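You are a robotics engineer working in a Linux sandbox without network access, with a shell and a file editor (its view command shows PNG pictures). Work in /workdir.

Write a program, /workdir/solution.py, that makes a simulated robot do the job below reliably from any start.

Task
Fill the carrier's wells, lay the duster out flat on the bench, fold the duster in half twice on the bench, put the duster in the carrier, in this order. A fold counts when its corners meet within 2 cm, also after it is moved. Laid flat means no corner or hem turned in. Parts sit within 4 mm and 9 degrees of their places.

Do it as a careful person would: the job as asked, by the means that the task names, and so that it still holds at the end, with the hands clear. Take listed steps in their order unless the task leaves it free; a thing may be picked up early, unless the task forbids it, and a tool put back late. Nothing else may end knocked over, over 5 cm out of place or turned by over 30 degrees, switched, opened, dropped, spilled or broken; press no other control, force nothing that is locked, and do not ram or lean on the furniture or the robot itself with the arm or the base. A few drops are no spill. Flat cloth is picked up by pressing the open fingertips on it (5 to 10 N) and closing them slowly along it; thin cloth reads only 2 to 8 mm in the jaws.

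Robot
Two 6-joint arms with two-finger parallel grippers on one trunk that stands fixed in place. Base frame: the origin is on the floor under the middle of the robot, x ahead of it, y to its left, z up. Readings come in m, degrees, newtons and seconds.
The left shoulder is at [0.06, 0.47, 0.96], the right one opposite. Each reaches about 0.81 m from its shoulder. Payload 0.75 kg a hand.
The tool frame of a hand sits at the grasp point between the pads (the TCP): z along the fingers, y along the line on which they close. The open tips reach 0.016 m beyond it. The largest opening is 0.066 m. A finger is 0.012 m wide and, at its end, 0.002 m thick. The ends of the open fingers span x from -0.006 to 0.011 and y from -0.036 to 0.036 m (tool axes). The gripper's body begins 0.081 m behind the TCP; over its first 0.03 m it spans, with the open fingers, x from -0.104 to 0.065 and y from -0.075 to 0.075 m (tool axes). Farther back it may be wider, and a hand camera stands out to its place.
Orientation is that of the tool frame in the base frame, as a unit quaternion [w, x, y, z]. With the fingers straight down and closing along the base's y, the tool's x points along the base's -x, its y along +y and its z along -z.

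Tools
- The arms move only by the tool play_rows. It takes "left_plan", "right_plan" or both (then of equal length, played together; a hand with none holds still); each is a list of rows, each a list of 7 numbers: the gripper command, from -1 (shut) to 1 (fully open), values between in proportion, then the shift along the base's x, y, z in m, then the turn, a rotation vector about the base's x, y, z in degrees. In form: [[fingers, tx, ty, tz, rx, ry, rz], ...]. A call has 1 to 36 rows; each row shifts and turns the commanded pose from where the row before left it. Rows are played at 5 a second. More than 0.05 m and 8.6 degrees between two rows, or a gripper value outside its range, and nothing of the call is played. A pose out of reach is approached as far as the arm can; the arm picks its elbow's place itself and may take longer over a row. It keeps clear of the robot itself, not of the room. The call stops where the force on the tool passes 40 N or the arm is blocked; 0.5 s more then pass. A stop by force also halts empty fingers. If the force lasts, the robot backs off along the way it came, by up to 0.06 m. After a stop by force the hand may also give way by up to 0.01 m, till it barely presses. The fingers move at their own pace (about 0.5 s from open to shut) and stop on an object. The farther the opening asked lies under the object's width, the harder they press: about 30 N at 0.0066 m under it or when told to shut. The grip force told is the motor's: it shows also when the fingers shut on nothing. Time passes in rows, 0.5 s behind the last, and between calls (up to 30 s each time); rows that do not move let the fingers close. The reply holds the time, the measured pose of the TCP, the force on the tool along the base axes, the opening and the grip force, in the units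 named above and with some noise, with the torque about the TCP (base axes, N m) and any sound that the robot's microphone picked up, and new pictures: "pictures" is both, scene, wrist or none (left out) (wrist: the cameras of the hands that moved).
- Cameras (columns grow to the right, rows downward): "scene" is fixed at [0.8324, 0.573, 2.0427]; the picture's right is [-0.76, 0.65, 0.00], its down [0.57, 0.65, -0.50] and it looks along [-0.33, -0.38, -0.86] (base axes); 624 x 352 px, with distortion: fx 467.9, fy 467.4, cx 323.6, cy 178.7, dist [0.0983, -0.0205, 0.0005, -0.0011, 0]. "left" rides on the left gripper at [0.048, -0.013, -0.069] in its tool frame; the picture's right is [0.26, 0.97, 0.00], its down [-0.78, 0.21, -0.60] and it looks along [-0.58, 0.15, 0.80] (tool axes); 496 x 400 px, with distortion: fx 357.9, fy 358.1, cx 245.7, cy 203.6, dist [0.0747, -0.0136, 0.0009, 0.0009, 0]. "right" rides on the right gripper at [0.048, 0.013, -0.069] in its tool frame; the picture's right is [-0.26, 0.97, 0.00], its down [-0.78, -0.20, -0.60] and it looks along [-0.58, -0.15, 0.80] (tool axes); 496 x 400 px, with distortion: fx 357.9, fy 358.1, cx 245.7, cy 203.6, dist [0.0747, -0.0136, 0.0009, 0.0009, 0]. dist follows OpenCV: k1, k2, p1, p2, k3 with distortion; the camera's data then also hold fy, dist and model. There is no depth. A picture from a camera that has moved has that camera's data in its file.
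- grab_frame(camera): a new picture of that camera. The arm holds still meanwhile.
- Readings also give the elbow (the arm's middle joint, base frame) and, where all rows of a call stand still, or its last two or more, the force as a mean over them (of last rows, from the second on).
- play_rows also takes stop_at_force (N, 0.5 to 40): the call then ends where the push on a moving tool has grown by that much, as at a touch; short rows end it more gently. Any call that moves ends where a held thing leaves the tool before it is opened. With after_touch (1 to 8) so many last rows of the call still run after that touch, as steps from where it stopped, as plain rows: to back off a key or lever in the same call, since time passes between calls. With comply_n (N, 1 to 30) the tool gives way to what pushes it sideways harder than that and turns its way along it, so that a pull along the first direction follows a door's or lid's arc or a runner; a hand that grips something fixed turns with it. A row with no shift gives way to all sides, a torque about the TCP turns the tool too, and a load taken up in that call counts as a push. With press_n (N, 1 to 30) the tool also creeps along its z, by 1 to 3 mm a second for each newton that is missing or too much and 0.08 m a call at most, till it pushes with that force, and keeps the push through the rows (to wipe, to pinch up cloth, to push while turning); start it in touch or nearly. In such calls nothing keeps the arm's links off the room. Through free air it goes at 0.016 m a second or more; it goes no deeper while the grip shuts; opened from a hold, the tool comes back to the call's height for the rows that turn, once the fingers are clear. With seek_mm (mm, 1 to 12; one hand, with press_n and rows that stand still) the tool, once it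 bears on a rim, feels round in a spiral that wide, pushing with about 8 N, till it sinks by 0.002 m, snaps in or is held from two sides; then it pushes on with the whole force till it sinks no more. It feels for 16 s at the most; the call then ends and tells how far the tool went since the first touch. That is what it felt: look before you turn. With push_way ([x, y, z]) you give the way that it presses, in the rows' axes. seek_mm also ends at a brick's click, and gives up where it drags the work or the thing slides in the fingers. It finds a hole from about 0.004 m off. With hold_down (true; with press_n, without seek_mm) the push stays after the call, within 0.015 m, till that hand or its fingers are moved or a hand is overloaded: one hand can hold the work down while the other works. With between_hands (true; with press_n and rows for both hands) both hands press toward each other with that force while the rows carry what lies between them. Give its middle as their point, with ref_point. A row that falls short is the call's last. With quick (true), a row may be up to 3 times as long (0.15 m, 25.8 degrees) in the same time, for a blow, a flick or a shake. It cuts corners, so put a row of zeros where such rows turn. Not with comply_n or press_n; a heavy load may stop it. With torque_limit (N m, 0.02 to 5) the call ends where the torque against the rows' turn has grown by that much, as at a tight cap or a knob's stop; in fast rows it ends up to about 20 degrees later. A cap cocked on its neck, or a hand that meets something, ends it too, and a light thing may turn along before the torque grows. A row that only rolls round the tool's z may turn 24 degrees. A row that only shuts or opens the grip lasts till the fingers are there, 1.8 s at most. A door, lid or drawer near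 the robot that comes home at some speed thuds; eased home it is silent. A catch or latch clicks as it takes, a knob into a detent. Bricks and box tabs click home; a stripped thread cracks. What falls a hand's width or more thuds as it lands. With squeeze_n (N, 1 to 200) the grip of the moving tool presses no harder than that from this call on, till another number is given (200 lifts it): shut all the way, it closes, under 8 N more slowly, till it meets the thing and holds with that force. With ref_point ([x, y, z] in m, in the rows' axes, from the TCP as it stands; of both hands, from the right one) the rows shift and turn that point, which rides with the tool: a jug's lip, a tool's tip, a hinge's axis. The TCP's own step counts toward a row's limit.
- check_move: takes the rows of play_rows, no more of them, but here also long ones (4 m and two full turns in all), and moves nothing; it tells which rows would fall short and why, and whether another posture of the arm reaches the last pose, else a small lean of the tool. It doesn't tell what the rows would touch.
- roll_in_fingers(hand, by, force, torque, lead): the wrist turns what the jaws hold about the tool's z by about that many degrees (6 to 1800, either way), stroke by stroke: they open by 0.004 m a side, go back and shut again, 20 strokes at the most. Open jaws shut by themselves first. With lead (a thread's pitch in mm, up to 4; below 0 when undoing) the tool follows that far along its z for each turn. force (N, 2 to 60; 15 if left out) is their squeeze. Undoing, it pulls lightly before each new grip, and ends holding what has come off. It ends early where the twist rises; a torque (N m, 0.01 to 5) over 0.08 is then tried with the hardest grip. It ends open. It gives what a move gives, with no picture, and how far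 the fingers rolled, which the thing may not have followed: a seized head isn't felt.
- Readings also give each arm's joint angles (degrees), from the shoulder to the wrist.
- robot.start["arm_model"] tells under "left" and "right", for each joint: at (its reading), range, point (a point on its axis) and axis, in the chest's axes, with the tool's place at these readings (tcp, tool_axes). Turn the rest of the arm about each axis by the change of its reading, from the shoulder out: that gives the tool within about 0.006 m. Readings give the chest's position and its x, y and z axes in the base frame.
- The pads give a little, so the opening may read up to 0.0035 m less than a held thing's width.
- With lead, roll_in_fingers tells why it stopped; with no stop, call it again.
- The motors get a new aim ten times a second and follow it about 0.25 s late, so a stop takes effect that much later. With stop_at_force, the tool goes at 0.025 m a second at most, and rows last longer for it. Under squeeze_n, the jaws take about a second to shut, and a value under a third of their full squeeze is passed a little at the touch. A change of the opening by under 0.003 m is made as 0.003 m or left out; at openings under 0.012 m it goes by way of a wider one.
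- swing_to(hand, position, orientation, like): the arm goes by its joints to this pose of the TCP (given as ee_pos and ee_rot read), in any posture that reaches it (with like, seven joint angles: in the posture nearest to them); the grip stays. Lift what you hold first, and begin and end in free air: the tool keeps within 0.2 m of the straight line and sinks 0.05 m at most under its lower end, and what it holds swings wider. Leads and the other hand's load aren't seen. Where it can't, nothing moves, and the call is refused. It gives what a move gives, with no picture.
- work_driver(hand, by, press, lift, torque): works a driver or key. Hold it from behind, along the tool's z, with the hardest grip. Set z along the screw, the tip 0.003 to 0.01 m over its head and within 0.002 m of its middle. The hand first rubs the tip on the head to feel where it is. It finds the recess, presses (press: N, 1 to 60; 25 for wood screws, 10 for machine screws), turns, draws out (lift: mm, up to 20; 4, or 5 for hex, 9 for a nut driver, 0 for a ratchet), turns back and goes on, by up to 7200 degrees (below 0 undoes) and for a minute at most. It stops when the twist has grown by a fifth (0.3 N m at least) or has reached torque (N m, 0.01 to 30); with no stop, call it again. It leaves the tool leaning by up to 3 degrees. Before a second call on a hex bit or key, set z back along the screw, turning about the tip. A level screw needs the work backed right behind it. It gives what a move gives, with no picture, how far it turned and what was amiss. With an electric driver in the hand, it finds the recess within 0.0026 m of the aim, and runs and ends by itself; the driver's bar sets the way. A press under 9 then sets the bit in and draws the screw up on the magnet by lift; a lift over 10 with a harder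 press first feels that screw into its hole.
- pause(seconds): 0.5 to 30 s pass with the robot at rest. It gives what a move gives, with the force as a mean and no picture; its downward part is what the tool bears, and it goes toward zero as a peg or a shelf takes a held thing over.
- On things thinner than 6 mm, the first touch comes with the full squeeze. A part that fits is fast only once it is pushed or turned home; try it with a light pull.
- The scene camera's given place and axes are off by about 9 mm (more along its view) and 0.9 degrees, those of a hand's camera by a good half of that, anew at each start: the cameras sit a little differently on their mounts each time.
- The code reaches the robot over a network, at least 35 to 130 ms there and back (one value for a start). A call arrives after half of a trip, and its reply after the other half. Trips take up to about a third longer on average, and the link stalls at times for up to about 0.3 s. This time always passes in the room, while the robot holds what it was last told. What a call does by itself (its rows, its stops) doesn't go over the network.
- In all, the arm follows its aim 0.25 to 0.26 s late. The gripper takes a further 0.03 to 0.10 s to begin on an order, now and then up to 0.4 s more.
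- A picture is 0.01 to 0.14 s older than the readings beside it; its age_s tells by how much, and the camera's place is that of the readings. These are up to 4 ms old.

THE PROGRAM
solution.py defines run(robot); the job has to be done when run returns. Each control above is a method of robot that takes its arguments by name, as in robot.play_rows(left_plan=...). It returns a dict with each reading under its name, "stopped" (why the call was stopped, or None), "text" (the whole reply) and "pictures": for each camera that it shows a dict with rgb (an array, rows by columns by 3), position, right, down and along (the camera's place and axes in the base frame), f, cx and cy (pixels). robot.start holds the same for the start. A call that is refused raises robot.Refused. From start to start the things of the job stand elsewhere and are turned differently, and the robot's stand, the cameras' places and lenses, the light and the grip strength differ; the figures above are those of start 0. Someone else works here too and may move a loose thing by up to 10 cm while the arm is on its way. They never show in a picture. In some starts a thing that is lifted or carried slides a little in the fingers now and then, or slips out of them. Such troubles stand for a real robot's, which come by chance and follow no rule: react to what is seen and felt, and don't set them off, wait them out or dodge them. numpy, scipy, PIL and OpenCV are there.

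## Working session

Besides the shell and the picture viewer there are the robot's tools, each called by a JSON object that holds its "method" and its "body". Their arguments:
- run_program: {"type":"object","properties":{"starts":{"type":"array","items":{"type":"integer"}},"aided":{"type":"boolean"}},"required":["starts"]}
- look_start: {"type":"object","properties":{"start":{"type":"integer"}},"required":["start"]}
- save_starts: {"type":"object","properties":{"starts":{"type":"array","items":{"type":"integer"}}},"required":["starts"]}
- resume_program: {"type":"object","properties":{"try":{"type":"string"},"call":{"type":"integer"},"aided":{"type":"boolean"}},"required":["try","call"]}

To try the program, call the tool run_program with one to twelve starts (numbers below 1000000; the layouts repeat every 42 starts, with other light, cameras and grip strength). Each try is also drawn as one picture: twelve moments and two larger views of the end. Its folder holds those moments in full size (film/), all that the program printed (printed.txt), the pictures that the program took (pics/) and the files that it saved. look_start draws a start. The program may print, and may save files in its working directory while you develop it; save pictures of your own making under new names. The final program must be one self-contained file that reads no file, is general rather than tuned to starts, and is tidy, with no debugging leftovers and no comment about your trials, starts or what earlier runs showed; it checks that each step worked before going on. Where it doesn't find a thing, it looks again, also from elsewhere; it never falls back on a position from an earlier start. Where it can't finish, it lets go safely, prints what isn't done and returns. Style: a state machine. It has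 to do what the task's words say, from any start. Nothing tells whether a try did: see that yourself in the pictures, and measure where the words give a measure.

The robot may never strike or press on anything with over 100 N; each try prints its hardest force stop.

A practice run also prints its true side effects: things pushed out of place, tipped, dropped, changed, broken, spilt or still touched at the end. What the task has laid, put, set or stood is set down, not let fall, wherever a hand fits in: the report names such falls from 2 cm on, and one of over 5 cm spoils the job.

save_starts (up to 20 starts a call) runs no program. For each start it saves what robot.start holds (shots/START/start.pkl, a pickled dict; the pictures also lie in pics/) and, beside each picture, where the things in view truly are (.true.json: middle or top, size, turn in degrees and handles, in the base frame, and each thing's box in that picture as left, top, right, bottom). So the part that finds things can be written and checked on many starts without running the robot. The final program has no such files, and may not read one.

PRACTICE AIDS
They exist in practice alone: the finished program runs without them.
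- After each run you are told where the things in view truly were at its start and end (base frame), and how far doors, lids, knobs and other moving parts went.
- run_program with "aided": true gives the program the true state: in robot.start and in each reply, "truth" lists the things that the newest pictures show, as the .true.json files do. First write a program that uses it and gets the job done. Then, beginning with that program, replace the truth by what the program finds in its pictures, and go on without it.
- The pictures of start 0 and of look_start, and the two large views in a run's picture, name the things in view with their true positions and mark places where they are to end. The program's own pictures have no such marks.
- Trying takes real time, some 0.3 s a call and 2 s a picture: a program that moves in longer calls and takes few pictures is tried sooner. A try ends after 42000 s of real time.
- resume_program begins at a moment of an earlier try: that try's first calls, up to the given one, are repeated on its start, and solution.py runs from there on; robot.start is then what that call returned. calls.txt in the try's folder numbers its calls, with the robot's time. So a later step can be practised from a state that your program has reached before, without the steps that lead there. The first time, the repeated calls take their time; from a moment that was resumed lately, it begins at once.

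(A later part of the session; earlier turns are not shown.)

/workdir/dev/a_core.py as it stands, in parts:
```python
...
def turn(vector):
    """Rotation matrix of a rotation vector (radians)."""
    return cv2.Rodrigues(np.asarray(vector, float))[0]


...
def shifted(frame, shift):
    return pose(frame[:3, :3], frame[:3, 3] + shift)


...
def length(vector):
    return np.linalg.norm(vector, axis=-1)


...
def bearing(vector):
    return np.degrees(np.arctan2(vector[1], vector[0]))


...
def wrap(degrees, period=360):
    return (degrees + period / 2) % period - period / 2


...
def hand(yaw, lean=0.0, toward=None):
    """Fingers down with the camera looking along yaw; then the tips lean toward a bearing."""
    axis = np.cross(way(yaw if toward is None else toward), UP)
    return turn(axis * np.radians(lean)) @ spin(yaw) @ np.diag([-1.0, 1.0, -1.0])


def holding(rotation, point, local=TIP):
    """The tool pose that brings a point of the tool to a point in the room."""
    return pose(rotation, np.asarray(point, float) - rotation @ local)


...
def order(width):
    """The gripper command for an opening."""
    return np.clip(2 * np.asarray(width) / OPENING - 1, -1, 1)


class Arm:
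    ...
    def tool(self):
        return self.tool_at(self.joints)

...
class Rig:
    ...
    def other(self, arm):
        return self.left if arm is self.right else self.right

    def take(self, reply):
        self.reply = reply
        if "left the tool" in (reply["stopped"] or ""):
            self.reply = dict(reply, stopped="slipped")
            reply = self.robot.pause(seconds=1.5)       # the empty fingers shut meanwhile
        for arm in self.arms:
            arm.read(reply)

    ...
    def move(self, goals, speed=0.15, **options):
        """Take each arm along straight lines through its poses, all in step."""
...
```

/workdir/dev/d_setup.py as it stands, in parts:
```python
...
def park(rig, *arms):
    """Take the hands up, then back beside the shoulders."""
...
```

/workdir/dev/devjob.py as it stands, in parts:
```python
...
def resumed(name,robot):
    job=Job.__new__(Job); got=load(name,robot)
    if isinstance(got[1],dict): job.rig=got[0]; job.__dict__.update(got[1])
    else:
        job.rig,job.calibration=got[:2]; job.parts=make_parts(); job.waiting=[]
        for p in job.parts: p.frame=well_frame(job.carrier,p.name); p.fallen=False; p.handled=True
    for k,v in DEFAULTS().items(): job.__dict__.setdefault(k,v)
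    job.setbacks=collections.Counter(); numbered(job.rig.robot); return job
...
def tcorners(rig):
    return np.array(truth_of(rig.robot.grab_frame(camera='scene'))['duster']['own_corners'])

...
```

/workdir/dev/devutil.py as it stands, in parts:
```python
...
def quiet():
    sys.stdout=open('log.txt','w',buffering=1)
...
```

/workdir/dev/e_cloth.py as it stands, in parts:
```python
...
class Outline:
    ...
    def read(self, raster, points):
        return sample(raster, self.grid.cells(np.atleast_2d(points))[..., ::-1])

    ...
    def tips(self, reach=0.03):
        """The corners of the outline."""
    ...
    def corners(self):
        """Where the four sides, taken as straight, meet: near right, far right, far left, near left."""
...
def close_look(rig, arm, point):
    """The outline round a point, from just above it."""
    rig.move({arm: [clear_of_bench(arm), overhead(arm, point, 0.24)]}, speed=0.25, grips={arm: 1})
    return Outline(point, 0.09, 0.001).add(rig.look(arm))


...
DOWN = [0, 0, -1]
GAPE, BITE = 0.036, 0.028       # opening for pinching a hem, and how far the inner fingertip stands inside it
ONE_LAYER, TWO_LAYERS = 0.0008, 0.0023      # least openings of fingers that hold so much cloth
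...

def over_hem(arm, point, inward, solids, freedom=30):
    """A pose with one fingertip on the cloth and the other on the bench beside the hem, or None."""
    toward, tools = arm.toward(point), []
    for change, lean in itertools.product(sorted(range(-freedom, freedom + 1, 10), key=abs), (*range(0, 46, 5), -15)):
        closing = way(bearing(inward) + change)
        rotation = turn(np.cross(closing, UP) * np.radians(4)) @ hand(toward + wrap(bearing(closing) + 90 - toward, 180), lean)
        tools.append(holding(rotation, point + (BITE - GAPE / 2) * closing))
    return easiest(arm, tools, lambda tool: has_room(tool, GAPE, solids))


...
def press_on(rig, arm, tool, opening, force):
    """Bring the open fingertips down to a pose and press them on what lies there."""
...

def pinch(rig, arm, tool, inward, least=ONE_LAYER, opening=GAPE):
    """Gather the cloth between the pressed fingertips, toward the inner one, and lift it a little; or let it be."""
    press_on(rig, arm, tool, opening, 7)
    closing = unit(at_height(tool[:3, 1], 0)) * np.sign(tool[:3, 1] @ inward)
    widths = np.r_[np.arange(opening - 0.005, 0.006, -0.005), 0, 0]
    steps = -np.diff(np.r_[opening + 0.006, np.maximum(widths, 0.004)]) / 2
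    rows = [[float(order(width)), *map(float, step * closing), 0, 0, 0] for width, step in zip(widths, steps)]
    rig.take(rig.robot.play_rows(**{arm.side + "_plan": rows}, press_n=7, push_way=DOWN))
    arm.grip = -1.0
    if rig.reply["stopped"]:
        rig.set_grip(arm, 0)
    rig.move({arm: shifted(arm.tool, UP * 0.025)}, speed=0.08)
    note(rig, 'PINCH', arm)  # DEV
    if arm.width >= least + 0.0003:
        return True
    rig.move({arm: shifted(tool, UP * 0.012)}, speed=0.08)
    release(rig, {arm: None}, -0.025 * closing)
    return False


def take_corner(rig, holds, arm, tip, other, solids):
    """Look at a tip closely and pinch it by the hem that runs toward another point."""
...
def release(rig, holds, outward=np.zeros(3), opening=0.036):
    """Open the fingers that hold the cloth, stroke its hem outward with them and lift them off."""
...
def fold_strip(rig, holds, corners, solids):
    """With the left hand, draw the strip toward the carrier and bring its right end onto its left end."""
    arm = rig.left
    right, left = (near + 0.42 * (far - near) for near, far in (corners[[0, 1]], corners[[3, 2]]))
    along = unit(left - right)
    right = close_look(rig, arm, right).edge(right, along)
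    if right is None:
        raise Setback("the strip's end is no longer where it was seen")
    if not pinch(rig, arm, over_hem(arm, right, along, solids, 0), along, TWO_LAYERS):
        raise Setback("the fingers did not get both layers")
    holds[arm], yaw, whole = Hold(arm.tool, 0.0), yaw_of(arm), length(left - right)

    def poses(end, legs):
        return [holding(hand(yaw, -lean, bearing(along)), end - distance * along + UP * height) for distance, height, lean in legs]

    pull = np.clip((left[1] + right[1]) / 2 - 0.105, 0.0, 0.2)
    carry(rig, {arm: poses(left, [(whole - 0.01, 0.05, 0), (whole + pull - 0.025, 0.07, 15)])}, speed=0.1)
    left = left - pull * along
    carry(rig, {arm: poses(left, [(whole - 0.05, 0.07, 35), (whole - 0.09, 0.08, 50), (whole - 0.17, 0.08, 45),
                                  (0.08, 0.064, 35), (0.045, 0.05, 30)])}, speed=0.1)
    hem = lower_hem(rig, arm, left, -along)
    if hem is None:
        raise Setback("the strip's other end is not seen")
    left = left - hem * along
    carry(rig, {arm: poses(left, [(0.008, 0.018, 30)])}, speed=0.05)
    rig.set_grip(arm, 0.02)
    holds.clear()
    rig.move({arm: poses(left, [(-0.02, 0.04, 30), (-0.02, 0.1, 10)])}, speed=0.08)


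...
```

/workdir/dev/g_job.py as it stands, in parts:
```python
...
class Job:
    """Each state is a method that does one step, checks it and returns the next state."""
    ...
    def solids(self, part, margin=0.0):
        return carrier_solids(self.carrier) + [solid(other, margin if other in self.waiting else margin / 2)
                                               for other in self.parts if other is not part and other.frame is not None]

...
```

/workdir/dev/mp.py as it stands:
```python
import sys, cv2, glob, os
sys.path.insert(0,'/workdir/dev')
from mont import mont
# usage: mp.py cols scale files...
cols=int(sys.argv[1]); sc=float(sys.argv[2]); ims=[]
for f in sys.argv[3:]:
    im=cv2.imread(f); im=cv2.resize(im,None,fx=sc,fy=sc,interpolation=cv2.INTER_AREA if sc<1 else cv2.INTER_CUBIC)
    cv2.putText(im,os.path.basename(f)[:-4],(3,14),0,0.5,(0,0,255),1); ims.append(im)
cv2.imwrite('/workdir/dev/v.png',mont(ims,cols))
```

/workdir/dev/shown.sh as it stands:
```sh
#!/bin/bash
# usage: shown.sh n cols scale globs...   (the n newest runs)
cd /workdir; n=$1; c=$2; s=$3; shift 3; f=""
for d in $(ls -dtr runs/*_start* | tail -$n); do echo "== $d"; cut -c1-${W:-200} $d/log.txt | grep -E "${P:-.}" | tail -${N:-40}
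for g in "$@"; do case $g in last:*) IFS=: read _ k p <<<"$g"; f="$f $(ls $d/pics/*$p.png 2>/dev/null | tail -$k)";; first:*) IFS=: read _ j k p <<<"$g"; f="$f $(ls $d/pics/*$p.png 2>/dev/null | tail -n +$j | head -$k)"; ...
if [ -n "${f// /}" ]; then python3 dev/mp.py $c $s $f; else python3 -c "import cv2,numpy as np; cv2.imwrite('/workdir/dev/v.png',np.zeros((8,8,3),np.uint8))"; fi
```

View /workdir/dev/v.png

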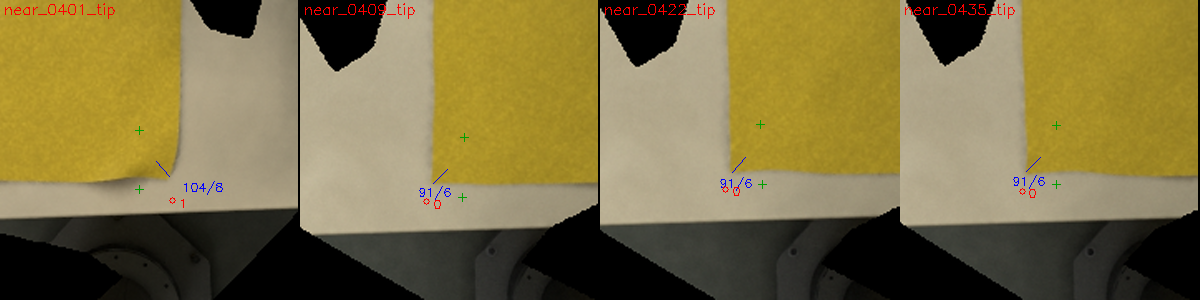

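```bash
cd /workdir; grep -hE "RESULT" runs/07[0-5]_*/log.txt | cut -c1-150 | head -40; grep -n "def pinch" -A22 dev/old/*.py | tail -50 | cut -c1-190
```

```text
110 RESULT C 0 w 2.0 corner from tip (a,b,z) [  3. -20.   2.]
123 RESULT C 3 w 0.0 corner from tip (a,b,z) [-26. -12. -26.]
137 RESULT C 1 w 1.0 corner from tip (a,b,z) [-3. -7.  8.]
151 RESULT A 0 w 1.7 corner from tip (a,b,z) [-13. -23.  11.]
164 RESULT A 3 w 1.4 corner from tip (a,b,z) [ -2. -19. -20.]
178 RESULT A 1 w 0.0 corner from tip (a,b,z) [-23. -26. -16.]
192 RESULT C 0 w 2.4 corner from tip (a,b,z) [  3. -23.  10.]
253 RESULT r C 0.028 0.018 corner 1 angle 90 w 1.9 abz [-14.   1.  13.]
262 RESULT l C 0.028 0.018 corner 0 angle 81 w 1.8 abz [  9. -22.  15.]
281 RESULT laid span 0.291 area 0.0976 [327. 303. 334. 290.] [ -3.  -5. -11.  -3.] [ 15.  58. 313.   6. 358. 337.  72. 380.]
291 RESULT r C 0.028 0.018 corner 2 angle 87 w 1.8 abz [-13.  -9.   7.]
300 RESULT l C 0.028 0.018 corner 3 angle 86 w 1.8 abz [-12. -10.  18.]
320 RESULT laid span 0.309 area 0.1107 [329. 332. 334. 335.] [-6. -4. -5. -6.] [-10.  12. 321.   4. 332. 337.  -3. 342.]
330 RESULT r C 0.028 0.018 corner 1 angle 96 w 2.2 abz [-15.  -5.  14.]
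339 RESULT l C 0.028 0.018 corner 0 angle 98 w 1.9 abz [-11. -21.   5.]
358 RESULT laid span 0.295 area 0.1114 [334. 333. 333. 334.] [-6. -5. -1. -3.] [ -6.  -9. 327.  -4. 323. 329. -11. 325.]
368 RESULT r C 0.028 0.018 corner 2 angle 100 w 1.9 abz [-15.  -9.  16.]
377 RESULT l C 0.028 0.018 corner 3 angle 90 w 1.9 abz [-11. -16.   6.]
398 RESULT laid span 0.310 area 0.1111 [333. 332. 334. 334.] [-10.  -3.  -3.  -2.] [-15.   8. 317.  -1. 326. 333.  -8. 341.]
dev/old/e_cloth_v1.py:144:def pinch(rig, arm, point, closing, opening, force=7):
dev/old/e_cloth_v1.py-145-    """Press the open fingertips on the cloth and gather it between them."""
dev/old/e_cloth_v1.py-146-    tool = astride(arm, at_height(point, BENCH), closing)
dev/old/e_cloth_v1.py-147-    rig.move({arm: [shifted(tool, UP * 0.08), shifted(tool, UP * 0.045)]}, grips={arm: 2 * opening / OPENING - 1})
dev/old/e_cloth_v1.py-148-    rig.move({arm: shifted(tool, UP * 0.025)}, speed=0.08)
dev/old/e_cloth_v1.py-149-    rig.move({arm: shifted(tool, UP * 0.008)}, speed=0.06)
dev/old/e_cloth_v1.py-150-    rig.play({arm: [None] * 6}, press_n=force, push_way=[0, 0, -1])
dev/old/e_cloth_v1.py-151-    widths = np.r_[np.arange(opening - 0.005, 0.006, -0.005), 0, 0]
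dev/old/e_cloth_v1.py-152-    if rig.play({arm: [None] * len(widths)}, {arm: 2 * widths / OPENING - 1}, press_n=force, push_way=[0, 0, -1]):
dev/old/e_cloth_v1.py-153-        rig.set_grip(arm, 0)
--
dev/old/e_cloth_v2.py:210:def pinch(rig, arm, tool, opening, inward=np.zeros(3)):
dev/old/e_cloth_v2.py-211-    """Gather the cloth between the pressed fingertips; the one toward inward stays where it is."""
dev/old/e_cloth_v2.py-212-    press_on(rig, arm, tool, opening, 7)
dev/old/e_cloth_v2.py-213-    print('   roll %.1f want %.1f' % tuple(np.degrees([arm.tool[2, 1], tool[2, 1]])))  # DEV
dev/old/e_cloth_v2.py-214-    widths = np.r_[np.arange(opening - 0.005, 0.006, -0.005), 0, 0]
dev/old/e_cloth_v2.py-215-    steps = -np.diff(np.r_[opening + 0.006, np.maximum(widths, 0.004)]) / 2
dev/old/e_cloth_v2.py-216-    rows = [[float(order(width)), *map(float, step * inward), 0, 0, 0] for width, step in zip(widths, steps)]
dev/old/e_cloth_v2.py-217-    rig.take(rig.robot.play_rows(**{arm.side + "_plan": rows}, press_n=7, push_way=DOWN))
dev/old/e_cloth_v2.py-218-    arm.grip = -1.0
dev/old/e_cloth_v2.py-219-    if rig.reply["stopped"]:
dev/old/e_cloth_v2.py-220-        rig.set_grip(arm, 0)
dev/old/e_cloth_v2.py-221-    note(rig, 'pinched', arm)  # DEV
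dev/old/e_cloth_v2.py-222-
dev/old/e_cloth_v2.py-223-
dev/old/e_cloth_v2.py-224-Hold = collections.namedtuple("Hold", "place inward")       # where it was taken; the cloth's side, from the hand's yaw
dev/old/e_cloth_v2.py-225-
dev/old/e_cloth_v2.py-226-
dev/old/e_cloth_v2.py-227-def over_tip(arm, tip, inset=0.028):
dev/old/e_cloth_v2.py-228-    return astride(arm, tip.point + inset * tip.inward, bearing(tip.inward) + 90)
dev/old/e_cloth_v2.py-229-
dev/old/e_cloth_v2.py-230-
dev/old/e_cloth_v2.py-231-def take_tip(rig, arm, tip):
dev/old/e_cloth_v2.py-232-    """Look at a tip closely, pinch it across its diagonal and lift it a little."""
```

```bash
cd /workdir; cat > dev/x_pinch.py <<'E'
from devjob import *
import e_cloth
def crop(rig,arm,name):
    p=rig.reply['pictures'][arm.side]['rgb']; cv2.imwrite('g%03d%s.png'%(rig.robot.n,name),np.uint8(p[110:360,100:400,::-1]))
def trial(job,arm,tip,other,bite=0.028,gape=0.036,tl=4,follow=1.0,lead=0.003,force=7,along=0.018,step=0.005,pics=True,keep=False):
    rig=job.rig
    o=close_look(rig,arm,tip.point+0.02*tip.inward)
    tip=min(o.tips(),key=lambda t:length(t.point-tip.point)+t.angle/2000)
    side=np.sign(np.cross(tip.inward,other-tip.point)[2]); b=way(bearing(tip.inward)+side*min(tip.angle,100)/2); a=side*np.cross(b,UP)
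    toward=arm.toward(tip.point)
    R=turn(np.cross(a,UP)*np.radians(tl))@hand(toward+wrap(bearing(a)+90-toward,180))
    T=holding(R,tip.point+along*b+(bite-gape/2)*a); M=np.array([a,b,UP])
    rel=lambda:(M@(arm.tip-tip.point)*1e3).round(1); roll=lambda:np.degrees(np.arcsin(arm.tool[2,1]*np.sign(arm.tool[:3,1]@a))).round(1)
    press_on(rig,arm,T,gape,force); d=rel(),roll(),arm.force[2].round(1)
    widths=np.r_[np.arange(gape-step,0.006,-step),0,0]
    steps=-np.diff(np.r_[gape+2*lead,np.maximum(widths,0.004)])/2*follow
    rows=[[float(order(w)),*map(float,s*a),0,0,0] for w,s in zip(widths,steps)]
    rig.take(rig.robot.play_rows(**{arm.side+'_plan':rows},press_n=force,push_way=DOWN,**({'pictures':'wrist'} if pics else {}))); arm.grip=-1.0
    if pics: crop(rig,arm,'shut')
    s=rel(),roll(),arm.force[2].round(1),round(arm.width*1e3,1)
    rig.move({arm:shifted(arm.tool,UP*0.04)},speed=0.08); c=tcorners(rig); i=np.argmin(length(c-arm.tip))
    print('RESULT',arm.side[0],'b%.0f g%.0f t%.0f f%.1f l%.0f F%.0f a%.0f'%(bite*1e3,gape*1e3,tl,follow,lead*1e3,force,along*1e3),'c',i,'down',*d,'shut',*s,'-> w %.1f'%(arm.width*1e3),(M@(c[i]-arm.tip)*1e3).round())
    rig.move({arm:holding(R,tip.point+along*b+0.016*a+UP*0.012)},speed=0.08); release(rig,{arm:None},-0.025*a)
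    return tip
E
cat > solution.py <<'E'
import sys; sys.path.insert(0,'/workdir/dev')
from x_pinch import *
def run(robot):
    quiet(); job=resumed('cyc3_13',robot); o=job.outline; q=o.corners(); L=job.rig.left
    a,b=[min(o.tips(),key=lambda t:length(t.point-q[i])) for i in (0,3)]
    for k in [dict(),dict(tl=0),dict(tl=8),dict(follow=0),dict(bite=0.038,gape=0.046),dict(tl=2,follow=0.5),dict(),dict(force=10)]:
        b=trial(job,L,b,a.point,**k)
E
```

```text
(no output)
```

{"method": "resume_program", "body": {"try": "075_start13", "call": 398, "aided": true}}

```text
start 13: the program ran to its end; ended at 811 s after 104 calls; force stops 0; side effects: none; picture: runs/080_start13/film.png
truly, at the start (base frame, m): screen spray middle [0.601, -0.429, 0.796], turned -87.0 degrees; contact cleaner middle [0.593, -0.299, 0.791], turned -87.0 degrees; dusting brush middle [0.585, -0.174, 0.784], turned -87.0 degrees; heat paste middle [0.605, -0.494, 0.767], turned -87.0 degrees; solder dispenser middle [0.597, -0.364, 0.775], turned -87.0 degrees; fuse pack middle [0.589, -0.234, 0.77], turned -87.0 degrees; duster middle [0.482, 0.097, 0.761], its own corners [[0.456, 0.102, 0.741], [0.404, 0.032, 0.761], [0.609, 0.074, 0.741], [0.515, 0.204, 0.742]], 24% lying open; bench top [0.582, -0.272, 0.74], turned -88.0 degrees; carrier top [0.395, -0.292, 0.744], turned -88.0 degrees; house-call carrier middle [0.397, -0.357, 0.757], turned -88.0 degrees; long steel tray middle [0.595, -0.334, 0.746], turned -87.0 degrees
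truly, at the end (base frame, m): screen spray middle [0.473, -0.434, 0.796], turned -135.0 degrees; contact cleaner middle [0.475, -0.498, 0.791], turned -103.0 degrees; dusting brush middle [0.404, -0.436, 0.784], turned -144.0 degrees; heat paste middle [0.407, -0.499, 0.767], turned 175.0 degrees; solder dispenser middle [0.335, -0.439, 0.775], turned -95.0 degrees; fuse pack middle [0.336, -0.502, 0.77], turned -88.0 degrees; duster middle [0.408, 0.096, 0.741], its own corners [[0.239, 0.255, 0.748], [0.245, -0.064, 0.741], [0.581, -0.067, 0.741], [0.568, 0.267, 0.741]], 98% lying open; bench top [0.582, -0.272, 0.74], turned -88.0 degrees; carrier top [0.396, -0.292, 0.744], turned -88.0 degrees; blue plug middle [0.29, 0.505, 0.746], turned -88.0 degrees; house-call carrier middle [0.398, -0.357, 0.757], turned -88.0 degrees; white plug middle [0.285, 0.56, 0.746], turned -88.0 degrees; blue lead middle [0.421, 0.507, 0.743]; folded blue t-shirt middle [0.484, -0.759, 0.769], turned -87.0 degrees; folded blue t-shirt middle [0.491, -0.766, 0.749], turned -90.0 degrees; white lead middle [0.419, 0.562, 0.743]
```

```bash
cd /workdir; P='RESULT' W=185 N=30 dev/shown.sh 1 4 1.0 'g*shut.png'
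```

```text
== runs/080_start13
407 RESULT l b28 g36 t4 f1.0 l3 F7 a18 c 0 down [ 9.7 16.6  0.2] 4.1 9.4 shut [26.2 18.1  0. ] 4.4 11.7 3.8 -> w 1.8 [-23. -12.  -2.]
420 RESULT l b28 g36 t0 f1.0 l3 F7 a18 c 0 down [12.  18.4  0.3] 0.4 8.1 shut [26.5 17.4  0.2] 0.2 8.5 1.9 -> w 1.9 [-10. -16.  15.]
433 RESULT l b28 g36 t8 f1.0 l3 F7 a18 c 0 down [ 7.3 16.9  1.4] 7.8 11.0 shut [26.4 19.5  0.2] 8.4 3.7 1.6 -> w 1.4 [-13. -19.  18.]
446 RESULT l b28 g36 t4 f0.0 l3 F7 a18 c 0 down [10.9 19.2  0.2] 4.3 9.7 shut [11.8 21.4 -0.1] 4.7 9.1 3.4 -> w 1.9 [-12. -19.  16.]
459 RESULT l b38 g46 t4 f1.0 l3 F7 a18 c 0 down [14.2 17.2  0.5] 4.1 8.8 shut [35.6 17.2  0.1] 4.2 9.0 5.9 -> w 1.9 [-13. -15.  20.]
472 RESULT l b28 g36 t2 f0.5 l3 F7 a18 c 0 down [10.7 18.1  3.9] 1.8 9.9 shut [12.7 19.8  4. ] 1.7 8.7 1.8 -> w 1.8 [-11. -17.  15.]
485 RESULT l b28 g36 t4 f1.0 l3 F7 a18 c 0 down [10.5 18.6  6.9] 4.0 10.7 shut [29.5 20.3  4.8] 4.3 10.8 1.8 -> w 1.8 [-11. -17.   9.]
498 RESULT l b28 g36 t4 f1.0 l3 F10 a18 c 0 down [ 7.8 19.   7. ] 3.8 4.5 shut [26.1 18.2  7. ] 4.1 8.1 1.8 -> w 1.8 [-12. -23.   6.]
```

View /workdir/dev/v.png

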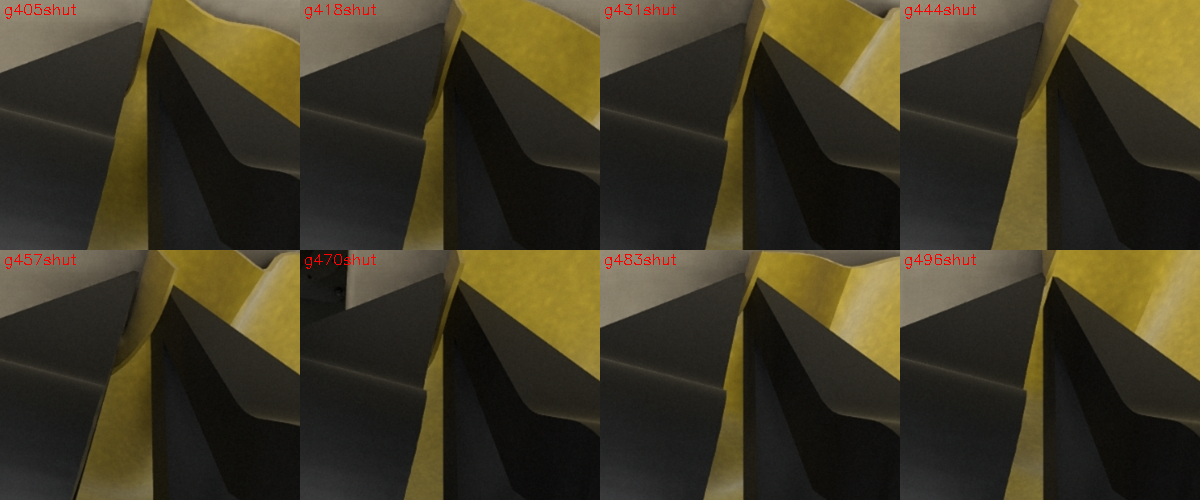

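```bash
cd /workdir; sed -n '/^ *409/,/^ *417/p' runs/079_start13/calls.txt | cut -c1-330; echo; sed -n '/^ *400/,/^ *407/p' runs/080_start13/calls.txt | cut -c1-330; grep -hE "PINCH|STOP|SPAN" runs/07[678]_start13/log.txt | cut -c1-130
```

```text
409 674.1 s play_rows
410 676.9 s play_rows
411 677.9 s play_rows
412 678.9 s play_rows
413 680.7 s play_rows
414 682.7 s play_rows
415 684.3 s play_rows
416 686.4 s pause
417 687.4 s play_rows

400 657.5 s play_rows
401 660.2 s play_rows
402 661.2 s play_rows
403 662.3 s play_rows
404 664.1 s play_rows
405 666.1 s play_rows
406 667.3 s play_rows
407 667.5 s grab_frame
201    PINCH l t=310 tip [0.596 0.072 0.76 ] lean 40 str 0.90 F [ 6.4 -3.7 -4.3] w 1.8  
216    STOP row 2 (left hand): the held thing left the tool; the commanded pose is now the 
217    PINCH l t=341 tip [0.602 0.061 0.76 ] lean 35 str 0.92 F [ 0.63 -0.34 -0.03] w 0.0  slipped
225    PINCH l t=355 tip [0.596 0.048 0.76 ] lean 35 str 0.93 F [ 7.3 -5.9 -3.9] w 1.9  
244    PINCH l t=389 tip [ 0.354 -0.104  0.757] lean 39 str 0.91 F [ 2.7 -4.6 -4.5] w 2.6  
262    PINCH r t=422 tip [ 0.445 -0.086  0.765] lean 4 str 0.90 F [ 1.4  0.1 -2.9] w 1.8  
270    PINCH l t=437 tip [0.509 0.068 0.76 ] lean 35 str 0.89 F [ 4.1 -2.2 -3.6] w 2.6  
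273    SPAN 0.180 [7.3]
292    PINCH r t=481 tip [ 0.356 -0.001  0.763] lean 4 str 0.91 F [ 1.   1.  -2.1] w 1.9  
300    PINCH l t=494 tip [0.41  0.201 0.764] lean 4 str 0.73 F [ 0.7 -0.3 -3.2] w 1.8  
312    SPAN 0.313 [2.9 3.1 2.6 2.6 2.6 2.8 2.4 3.4 5.6 7.8]
343    PINCH r t=569 tip [0.345 0.052 0.76 ] lean 6 str 0.94 F [-0.4  1.2 -3.5] w 1.9  
348    STOP row 3 (left hand): the force on the tool passed its limit at 43 N (the readings
352    STOP row 4 (right hand): the arm was blocked (hand on the other arm); the commanded 
407    PINCH r t=671 tip [ 0.289 -0.048  0.764] lean 4 str 0.78 F [-1.   0.9 -3.3] w 2.2  
415    PINCH l t=684 tip [0.285 0.236 0.765] lean 4 str 0.52 F [ 0.1 -0.4 -2.9] w 1.3  
420    SPAN 0.300 [-0.3 -0.7  2.6]
443    PINCH r t=731 tip [0.319 0.011 0.763] lean 4 str 0.89 F [ 0.1  0.2 -2.9] w 1.8  
451    STOP row 2 (left hand): the held thing left the tool; the commanded pose is now the 
452    PINCH l t=744 tip [0.297 0.3   0.764] lean 4 str 0.47 F [-1.67  1.27  0.12] w 0.0  slipped
460    PINCH l t=760 tip [0.296 0.297 0.765] lean 4 str 0.47 F [-0.2 -0.4 -3.8] w 1.8  
466    SPAN 0.305 [1.4 1.4 4.  7.7]
489    PINCH r t=809 tip [0.306 0.042 0.763] lean 4 str 0.93 F [ 0.1 -0.4 -3.2] w 0.5  
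497    STOP row 2 (right hand): the held thing left the tool; the commanded pose is now the
498    PINCH r t=821 tip [0.297 0.042 0.762] lean 4 str 0.92 F [ 1.85  4.68 -0.05] w 0.0  slipped
506    PINCH r t=835 tip [0.303 0.039 0.763] lean 4 str 0.92 F [ 1.   2.3 -3.4] w 0.8  
407    PINCH r t=671 tip [ 0.296 -0.049  0.765] lean 4 str 0.78 F [-0.9  1.  -3.1] w 2.6  
415    PINCH l t=684 tip [0.295 0.234 0.765] lean 5 str 0.53 F [-0.3  0.  -3.1] w 1.9  
421    STOP row 1 (left hand): the held thing left the tool; the commanded pose is now the 
```

```bash
cd /workdir; cat >> dev/devjob.py <<'E'

def watch_pinches(job):
    """a picture after every closing"""
    real=job.rig.robot._r
    class W:
        def __getattr__(s,n): return getattr(real,n)
        def play_rows(s,**k):
            side='left' if 'left_plan' in k else 'right'; closing='press_n' in k and k[side+'_plan'][-1][0]<-0.99
            r=real.play_rows(**k,**({'pictures':'wrist'} if closing else {}))
            if closing: cv2.imwrite('g%03dshut_%.0f.png'%(job.rig.robot.n,r[side+'_gripper_width']*1e4),np.uint8(r['pictures'][side]['rgb'][70:370,100:400,::-1]))
            return r
    job.rig.robot._r=W()
E
cat > solution.py <<'E'
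import sys; sys.path.insert(0,'/workdir/dev')
from x_pinch import *
def run(robot):
    quiet(); job=resumed('cyc3_13',robot); o=job.outline; q=o.corners(); L=job.rig.left
    a,b=[min(o.tips(),key=lambda t:length(t.point-q[i])) for i in (0,3)]
    park(job.rig,L); take_corner(job.rig,job.holds,job.rig.right,a,b.point,job.solids(None)); watch_pinches(job)
    for k in [dict(),dict(),dict(tl=0),dict(follow=0),dict(bite=0.038,gape=0.046),dict(tl=2,follow=0.5),dict(),dict(force=10)]:
        b=trial(job,L,b,a.point,pics=False,**k)
E
```

```text
(no output)
```

{"method": "resume_program", "body": {"try": "075_start13", "call": 398, "aided": true}}

```text
start 13: the program ran to its end; ended at 826 s after 113 calls; force stops 0; side effects: hc cloth is still touched; picture: runs/081_start13/film.png
truly, at the start (base frame, m): screen spray middle [0.601, -0.429, 0.796], turned -87.0 degrees; contact cleaner middle [0.593, -0.299, 0.791], turned -87.0 degrees; dusting brush middle [0.585, -0.174, 0.784], turned -87.0 degrees; heat paste middle [0.605, -0.494, 0.767], turned -87.0 degrees; solder dispenser middle [0.597, -0.364, 0.775], turned -87.0 degrees; fuse pack middle [0.589, -0.234, 0.77], turned -87.0 degrees; duster middle [0.482, 0.097, 0.761], its own corners [[0.456, 0.102, 0.741], [0.404, 0.032, 0.761], [0.609, 0.074, 0.741], [0.515, 0.204, 0.742]], 24% lying open; bench top [0.582, -0.272, 0.74], turned -88.0 degrees; carrier top [0.395, -0.292, 0.744], turned -88.0 degrees; house-call carrier middle [0.397, -0.357, 0.757], turned -88.0 degrees; long steel tray middle [0.595, -0.334, 0.746], turned -87.0 degrees
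truly, at the end (base frame, m): screen spray middle [0.473, -0.434, 0.796], turned -135.0 degrees; contact cleaner middle [0.475, -0.498, 0.791], turned -103.0 degrees; dusting brush middle [0.404, -0.436, 0.784], turned -144.0 degrees; heat paste middle [0.407, -0.499, 0.767], turned 175.0 degrees; solder dispenser middle [0.335, -0.439, 0.775], turned -95.0 degrees; fuse pack middle [0.336, -0.502, 0.77], turned -88.0 degrees; duster middle [0.397, 0.093, 0.742], its own corners [[0.216, 0.238, 0.751], [0.282, -0.056, 0.779], [0.582, -0.054, 0.741], [0.54, 0.277, 0.741]], 95% lying open; bench top [0.582, -0.272, 0.74], turned -88.0 degrees; carrier top [0.396, -0.292, 0.744], turned -88.0 degrees; blue plug middle [0.29, 0.505, 0.746], turned -88.0 degrees; white plug middle [0.285, 0.56, 0.746], turned -88.0 degrees; blue lead middle [0.421, 0.507, 0.743]; house-call carrier middle [0.398, -0.357, 0.757], turned -88.0 degrees; white lead middle [0.419, 0.562, 0.743]; long steel tray middle [0.595, -0.334, 0.746], turned -86.0 degrees; yellow plug middle [0.292, 0.615, 0.746], turned -88.0 degrees
```

```bash
cd /workdir; P='RESULT' W=185 N=30 dev/shown.sh 1 4 1.0 'g*shut*.png'
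```

```text
== runs/081_start13
416 RESULT l b28 g36 t4 f1.0 l3 F7 a18 c 0 down [ 8.5 17.  -0. ] 3.7 11.0 shut [27.3 16.9  0.4] 4.2 6.6 1.1 -> w 1.1 [-24. -10.  -2.]
429 RESULT l b28 g36 t4 f1.0 l3 F7 a18 c 0 down [12.  19.7  0.2] 4.4 10.2 shut [31.5 24.1  0.6] 4.8 5.9 1.4 -> w 1.4 [-11. -28.   6.]
442 RESULT l b28 g36 t0 f1.0 l3 F7 a18 c 0 down [10.3 19.1  0.3] 0.3 8.5 shut [24.4 19.6  0.3] 0.2 8.3 1.9 -> w 1.9 [-10. -17.  14.]
455 RESULT l b28 g36 t4 f0.0 l3 F7 a18 c 0 down [11.7 19.5  0.4] 4.5 9.4 shut [13.5 21.9  0.1] 4.7 9.4 3.0 -> w 1.9 [-11. -14.  16.]
468 RESULT l b38 g46 t4 f1.0 l3 F7 a18 c 0 down [14.3 16.   0.6] 4.1 10.3 shut [36.5 15.3  0.1] 4.2 10.1 1.9 -> w 1.8 [-14. -14.  31.]
481 RESULT l b28 g36 t2 f0.5 l3 F7 a18 c 0 down [10.8 17.   4.9] 1.9 1.8 shut [11.1 17.1  4.9] 2.0 1.3 30.7 -> w 1.8 [-11. -17.   9.]
494 RESULT l b28 g36 t4 f1.0 l3 F7 a18 c 0 down [ 9.7 18.4  8.1] 4.0 1.4 shut [10.6 19.6  8. ] 4.1 1.9 30.6 -> w 1.8 [-11. -20.   8.]
507 RESULT l b28 g36 t4 f1.0 l3 F10 a18 c 0 down [10.1 19.6  8.3] 4.1 3.1 shut [10.2 20.2  7.6] 4.2 5.0 31.0 -> w 1.8 [-11. -22.   5.]
```

View /workdir/dev/v.png

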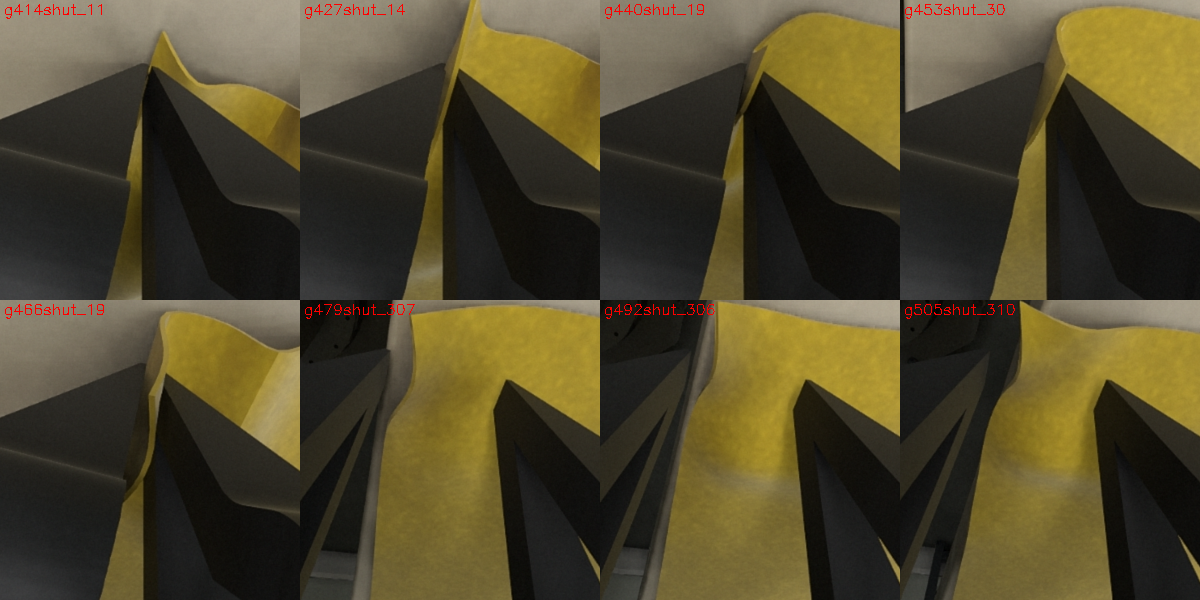

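```bash
cd /workdir; python3 - <<'E'
s=open('dev/x_pinch.py').read()
s=s.replace("pics=True,keep=False","pics=True,home=None").replace("holding(R,tip.point+along*b+0.016*a+UP*0.012)","holding(R,(tip.point if home is None else home)+along*b+0.022*a+UP*0.012)")
s=s.replace("'down',*d,'shut',*s,","'shut',*s,").replace("    return tip\n","    return tip if home is None else tip._replace(point=home)\n")
open('dev/x_pinch.py','w').write(s)
E
cat > solution.py <<'E'
import sys; sys.path.insert(0,'/workdir/dev')
from x_pinch import *
def run(robot):
    quiet(); job=resumed('cyc3_13',robot); o=job.outline; q=o.corners(); L,R=job.rig.arms
    a,b=[min(o.tips(),key=lambda t:length(t.point-q[i])) for i in (0,3)]
    for arm,t,u in ((L,b,a),(R,a,b)):
        park(job.rig,job.rig.other(arm)); home=t.point+(0.008,0,0)
        for tl in (-4,-2,0,2,6):
            for f in (0,1):
                t=trial(job,arm,t,u.point,pics=False,tl=tl,follow=f,lead=0,home=home)
E
```

```text
(no output)
```

{"method": "resume_program", "body": {"try": "075_start13", "call": 398, "aided": true}}

```text
start 13: the program crashed; ended at 818 s after 110 calls; force stops 0; side effects: none; picture: runs/082_start13/film.png
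truly, at the start (base frame, m): screen spray middle [0.601, -0.429, 0.796], turned -87.0 degrees; contact cleaner middle [0.593, -0.299, 0.791], turned -87.0 degrees; dusting brush middle [0.585, -0.174, 0.784], turned -87.0 degrees; heat paste middle [0.605, -0.494, 0.767], turned -87.0 degrees; solder dispenser middle [0.597, -0.364, 0.775], turned -87.0 degrees; fuse pack middle [0.589, -0.234, 0.77], turned -87.0 degrees; duster middle [0.482, 0.097, 0.761], its own corners [[0.456, 0.102, 0.741], [0.404, 0.032, 0.761], [0.609, 0.074, 0.741], [0.515, 0.204, 0.742]], 24% lying open; bench top [0.582, -0.272, 0.74], turned -88.0 degrees; carrier top [0.395, -0.292, 0.744], turned -88.0 degrees; house-call carrier middle [0.397, -0.357, 0.757], turned -88.0 degrees; long steel tray middle [0.595, -0.334, 0.746], turned -87.0 degrees
truly, at the end (base frame, m): screen spray middle [0.473, -0.434, 0.796], turned -135.0 degrees; contact cleaner middle [0.475, -0.498, 0.791], turned -103.0 degrees; dusting brush middle [0.404, -0.436, 0.784], turned -144.0 degrees; heat paste middle [0.407, -0.499, 0.767], turned 175.0 degrees; solder dispenser middle [0.335, -0.439, 0.775], turned -95.0 degrees; fuse pack middle [0.336, -0.502, 0.77], turned -88.0 degrees; duster middle [0.391, 0.101, 0.741], its own corners [[0.21, 0.252, 0.732], [0.243, -0.075, 0.741], [0.576, -0.047, 0.741], [0.54, 0.283, 0.741]], 100% lying open; bench top [0.582, -0.272, 0.74], turned -88.0 degrees; carrier top [0.396, -0.292, 0.744], turned -88.0 degrees; blue plug middle [0.29, 0.505, 0.746], turned -88.0 degrees; house-call carrier middle [0.398, -0.357, 0.757], turned -88.0 degrees; white plug middle [0.285, 0.56, 0.746], turned -88.0 degrees; blue lead middle [0.421, 0.507, 0.743]; folded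 blue t-shirt middle [0.484, -0.759, 0.769], turned -87.0 degrees; folded blue t-shirt middle [0.491, -0.766, 0.749], turned -90.0 degrees; white lead middle [0.419, 0.562, 0.743]
508 Traceback (most recent call last):
508   File "<frozen runpy>", line 203, in _run_module_as_main
508   File "<frozen runpy>", line 88, in _run_code
508   File "solution.py", line 10, in run
    t=trial(job,arm,t,u.point,pics=False,tl=tl,follow=f,lead=0,home=home)
508   File "/workdir/dev/x_pinch.py", line 14, in trial
    press_on(rig,arm,T,gape,force); d=rel(),roll(),arm.force[2].round(1)
    ~~~~~~~~^^^^^^^^^^^^^^^^^^^^^^
508   File "/workdir/dev/e_cloth.py", line 264, in press_on
    raise Setback("the hand did not get to the duster")
508 a_core.Setback: the hand did not get to the duster
```

```bash
cd /workdir; P='RESULT' W=185 N=30 dev/shown.sh 1 4 1.0 | sed 's/b28 g36//; s/l0 F7 a18//'
```

```text
== runs/082_start13
408 RESULT l  t-4 f0.0  c 0 shut [11.  20.1  0.3] -3.6 9.2 1.6 -> w 0.0 [-38. -22. -39.]
421 RESULT l  t-4 f1.0  c 0 shut [22.2 18.9  0.5] -4.0 5.1 0.0 -> w 0.0 [-48. -19. -39.]
434 RESULT l  t-2 f0.0  c 0 shut [ 9.1 16.6  0.2] -2.0 8.7 0.2 -> w 0.0 [-40. -17. -38.]
447 RESULT l  t-2 f1.0  c 0 shut [21.8 17.9  0.4] -1.8 9.9 0.0 -> w 0.0 [-47. -19. -49.]
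460 RESULT l  t0 f0.0  c 0 shut [ 9.8 17.4  2.6] 0.1 2.0 31.0 -> w 0.0 [-27. -23. -51.]
473 RESULT l  t0 f1.0  c 0 shut [ 9.4 18.6  2. ] -0.0 2.0 31.0 -> w 0.0 [-24. -21. -50.]
486 RESULT l  t2 f0.0  c 0 shut [ 9.8 18.2  4.7] 2.1 3.3 30.7 -> w 0.0 [-25. -22. -55.]
499 RESULT l  t2 f1.0  c 0 shut [10.2 17.3  5.3] 2.2 2.4 31.0 -> w 0.0 [-26. -23. -52.]
```

```bash
cd /workdir; cat > solution.py <<'E'
import sys; sys.path.insert(0,'/workdir/dev')
from x_pinch import *
def run(robot):
    quiet(); job=resumed('cyc3_13',robot); o=job.outline; q=o.corners(); L,R=job.rig.arms
    a,b=[min(o.tips(),key=lambda t:length(t.point-q[i])) for i in (0,3)]
    for arm,t,u in ((L,b,a),(R,a,b)):
        park(job.rig,job.rig.other(arm)); home=t.point+(0.012,0,0)
        for tl,f in ((2,0),(2,0.7),(4,0.7),(6,0),(6,0.7),(8,0),(1,0),(1,0.7),(0,0),(-1,0.7),(-1,0)):
                t=trial(job,arm,t,u.point,pics=False,tl=tl,follow=f,lead=0,home=home)
E
```

```text
(no output)
```

{"method": "resume_program", "body": {"try": "075_start13", "call": 398, "aided": true}}

```text
start 13: the program crashed; ended at 994 s after 213 calls; force stops 0; side effects: none; picture: runs/083_start13/film.png
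truly, at the start (base frame, m): screen spray middle [0.601, -0.429, 0.796], turned -87.0 degrees; contact cleaner middle [0.593, -0.299, 0.791], turned -87.0 degrees; dusting brush middle [0.585, -0.174, 0.784], turned -87.0 degrees; heat paste middle [0.605, -0.494, 0.767], turned -87.0 degrees; solder dispenser middle [0.597, -0.364, 0.775], turned -87.0 degrees; fuse pack middle [0.589, -0.234, 0.77], turned -87.0 degrees; duster middle [0.482, 0.097, 0.761], its own corners [[0.456, 0.102, 0.741], [0.404, 0.032, 0.761], [0.609, 0.074, 0.741], [0.515, 0.204, 0.742]], 24% lying open; bench top [0.582, -0.272, 0.74], turned -88.0 degrees; carrier top [0.395, -0.292, 0.744], turned -88.0 degrees; house-call carrier middle [0.397, -0.357, 0.757], turned -88.0 degrees; long steel tray middle [0.595, -0.334, 0.746], turned -87.0 degrees
truly, at the end (base frame, m): screen spray middle [0.473, -0.434, 0.796], turned -135.0 degrees; contact cleaner middle [0.475, -0.498, 0.791], turned -103.0 degrees; dusting brush middle [0.404, -0.436, 0.784], turned -144.0 degrees; heat paste middle [0.407, -0.499, 0.767], turned 175.0 degrees; solder dispenser middle [0.335, -0.439, 0.775], turned -95.0 degrees; fuse pack middle [0.336, -0.502, 0.77], turned -88.0 degrees; duster middle [0.35, 0.098, 0.738], its own corners [[0.221, 0.243, 0.689], [0.251, -0.018, 0.765], [0.531, -0.05, 0.741], [0.489, 0.283, 0.741]], 87% lying open; bench top [0.582, -0.272, 0.74], turned -88.0 degrees; carrier top [0.396, -0.292, 0.744], turned -88.0 degrees; blue plug middle [0.29, 0.505, 0.746], turned -88.0 degrees; white plug middle [0.285, 0.56, 0.746], turned -88.0 degrees; yellow plug middle [0.292, 0.615, 0.746], turned -88.0 degrees; blue lead middle [0.421, 0.507, 0.743]; white lead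 middle [0.419, 0.562, 0.743]; yellow lead middle [0.417, 0.618, 0.743]; blue plug middle [0.552, 0.513, 0.746], turned -88.0 degrees
611 Traceback (most recent call last):
611   File "<frozen runpy>", line 203, in _run_module_as_main
611   File "<frozen runpy>", line 88, in _run_code
611   File "solution.py", line 9, in run
    t=trial(job,arm,t,u.point,pics=False,tl=tl,follow=f,lead=0,home=home)
611   File "/workdir/dev/x_pinch.py", line 8, in trial
    tip=min(o.tips(),key=lambda t:length(t.point-tip.point)+t.angle/2000)
611 ValueError: min() iterable argument is empty
```

```bash
cd /workdir; P='RESULT' W=185 N=30 dev/shown.sh 1 4 1.0 | sed 's/b28 g36//; s/l0 F7 a18//'
```

```text
== runs/083_start13
408 RESULT l  t2 f0.0  c 0 shut [11.6 18.8  0.1] 2.3 9.3 2.4 -> w 2.4 [-11. -24.   2.]
421 RESULT l  t2 f0.7  c 0 shut [24.8 21.7  0.3] 3.2 6.0 2.6 -> w 2.6 [-15. -20.  21.]
434 RESULT l  t4 f0.7  c 0 shut [19.5 16.6 -0. ] 4.2 10.6 2.6 -> w 2.4 [-10. -20.   5.]
447 RESULT l  t6 f0.0  c 0 shut [ 8.9 17.1  0. ] 6.3 9.4 3.4 -> w 2.7 [-15. -30.  -2.]
460 RESULT l  t6 f0.7  c 0 shut [17.3 17.1  0.2] 5.8 12.8 1.9 -> w 1.9 [ -9. -24.   1.]
473 RESULT l  t8 f0.0  c 0 shut [ 7.1 16.7 -0.9] 7.8 9.0 1.4 -> w 1.4 [-13. -24.  24.]
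486 RESULT l  t1 f0.0  c 0 shut [12.5 19.5 -0.2] 1.3 9.4 2.6 -> w 2.4 [-12. -31.   8.]
499 RESULT l  t1 f0.7  c 0 shut [15.9 13.7 -1.5] 0.6 13.0 2.6 -> w 2.4 [-10. -27.  10.]
513 RESULT l  t0 f0.0  c 0 shut [10.6 18.1  0.3] 0.0 3.6 9.8 -> w 3.0 [ -8. -30.  -8.]
526 RESULT l  t-1 f0.7  c 0 shut [19.4 19.   0.4] -0.8 8.8 3.0 -> w 3.0 [ -7. -32.   5.]
539 RESULT l  t-1 f0.0  c 0 shut [14.  17.2  0.3] -0.3 8.8 2.4 -> w 2.4 [-12. -13.   5.]
553 RESULT r  t2 f0.0  c 1 shut [ 9.8 17.6  6.9] 2.1 8.9 2.2 -> w 2.2 [-18. -11. -14.]
566 RESULT r  t2 f0.7  c 1 shut [23.4 19.3  2.2] 3.1 10.0 2.9 -> w 2.2 [-13.  -0.   0.]
579 RESULT r  t4 f0.7  c 1 shut [18.  20.5  3.6] 4.2 10.1 2.1 -> w 2.1 [-13. -10.  -1.]
592 RESULT r  t6 f0.0  c 1 shut [ 9.5 18.6  1.8] 6.5 8.5 3.2 -> w 2.6 [-13.  -8.   0.]
605 RESULT r  t6 f0.7  c 1 shut [21.7 18.8  2.8] 6.6 8.9 1.8 -> w 1.8 [ 1. 54.  3.]
```

```bash
cd /workdir; python3 - <<'E'
s=open('dev/e_cloth.py').read()
s=s.replace('''def over_hem(arm, point, inward, solids, freedom=30):''','''def over_hem(arm, point, inward, solids, freedom=30, tilt=2.5):''').replace("turn(np.cross(closing, UP) * np.radians(4))","turn(np.cross(closing, UP) * np.radians(tilt))")
s=s.replace('''def pinch(rig, arm, tool, inward, least=ONE_LAYER, opening=GAPE):
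    """Gather the cloth between the pressed fingertips, toward the inner one, and lift it a little; or let it be."""''','''def pinch(rig, arm, tool, inward, least=ONE_LAYER, opening=GAPE, follow=0.55):
    """Gather the cloth between the pressed fingertips, the hand following the inner one, and lift it; or let it be."""''')
s=s.replace("steps = -np.diff(np.r_[opening + 0.006, np.maximum(widths, 0.004)]) / 2","steps = -follow * np.diff(np.r_[opening, np.maximum(widths, 0.004)]) / 2")
s=s.replace("rig.move({arm: shifted(tool, UP * 0.012)}, speed=0.08)\n    release(rig, {arm: None}","rig.move({arm: shifted(tool, UP * 0.012 + 0.012 * closing)}, speed=0.08)\n    release(rig, {arm: None}")
s=s.replace("over_hem(arm, right, along, solids, 0), along, TWO_LAYERS)","over_hem(arm, right, along, solids, 0, 4), along, TWO_LAYERS, follow=1.0)")
open('dev/e_cloth.py','w').write(s)
E
cat > solution.py <<'E'
import sys; sys.path.insert(0,'/workdir/dev')
from devjob import *
def run(robot):
    quiet(); job=resumed('cyc3_13',robot); job.folds=0; job.patience=2; Job.open_duster=lambda s:None; watch_pinches(job); job.run(job.fold_first)
E
```

```text
(no output)
```

{"method": "resume_program", "body": {"try": "075_start13", "call": 398, "aided": true}}

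```text
start 13: the program ran to its end; ended at 716 s after 34 calls; force stops 0; side effects: none; picture: runs/084_start13/film.png
truly, at the start (base frame, m): screen spray middle [0.601, -0.429, 0.796], turned -87.0 degrees; contact cleaner middle [0.593, -0.299, 0.791], turned -87.0 degrees; dusting brush middle [0.585, -0.174, 0.784], turned -87.0 degrees; heat paste middle [0.605, -0.494, 0.767], turned -87.0 degrees; solder dispenser middle [0.597, -0.364, 0.775], turned -87.0 degrees; fuse pack middle [0.589, -0.234, 0.77], turned -87.0 degrees; duster middle [0.482, 0.097, 0.761], its own corners [[0.456, 0.102, 0.741], [0.404, 0.032, 0.761], [0.609, 0.074, 0.741], [0.515, 0.204, 0.742]], 24% lying open; bench top [0.582, -0.272, 0.74], turned -88.0 degrees; carrier top [0.395, -0.292, 0.744], turned -88.0 degrees; house-call carrier middle [0.397, -0.357, 0.757], turned -88.0 degrees; long steel tray middle [0.595, -0.334, 0.746], turned -87.0 degrees
truly, at the end (base frame, m): screen spray middle [0.473, -0.434, 0.796], turned -135.0 degrees; contact cleaner middle [0.475, -0.498, 0.791], turned -103.0 degrees; dusting brush middle [0.404, -0.436, 0.784], turned -144.0 degrees; heat paste middle [0.407, -0.499, 0.767], turned 175.0 degrees; solder dispenser middle [0.335, -0.439, 0.775], turned -95.0 degrees; fuse pack middle [0.336, -0.502, 0.77], turned -88.0 degrees; duster middle [0.348, 0.173, 0.743], its own corners [[0.252, 0.32, 0.749], [0.263, 0.004, 0.745], [0.26, 0.026, 0.741], [0.301, 0.355, 0.741]], 54% lying open; bench top [0.582, -0.272, 0.74], turned -88.0 degrees; carrier top [0.396, -0.292, 0.744], turned -88.0 degrees; house-call carrier middle [0.398, -0.357, 0.757], turned -88.0 degrees; folded blue t-shirt middle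 [0.484, -0.759, 0.769], turned -87.0 degrees; folded blue t-shirt middle [0.491, -0.766, 0.749], turned -90.0 degrees; long steel tray middle [0.595, -0.334, 0.746], turned -86.0 degrees
```

```bash
cd /workdir; P='^[0-9]+ +([^c ]|c[^a])' W=185 N=60 dev/shown.sh 1 5 0.65 'top_*.png' 'near_*hem.png' 'g*.png'
```

```text
== runs/084_start13
407    PINCH r t=672 tip [ 0.286 -0.051  0.765] lean 3 str 0.78 F [-0.1 -0.2 -3.2] w 2.1  
415    PINCH l t=685 tip [0.285 0.234 0.764] lean 3 str 0.53 F [ 0.1  0.4 -3.5] w 2.2  
421    HEM right 21 -0.0014999999999999458
432    SHAPE area 0.0587 sides [165. 335. 184. 358.] corners [ -4.  -5.  -4. -41.] strays [ -3.  -3. -37. -22.] [4. 4. 6. 4.] at [ 0.2754 -0.0019]
432    TRUE open 0.54 top 0.759 pairs(01 12 23 30 02 13) [316.  23. 332.  61. 294. 353.] z [9. 5. 1. 1.]
432 STATE folds None t=716
```

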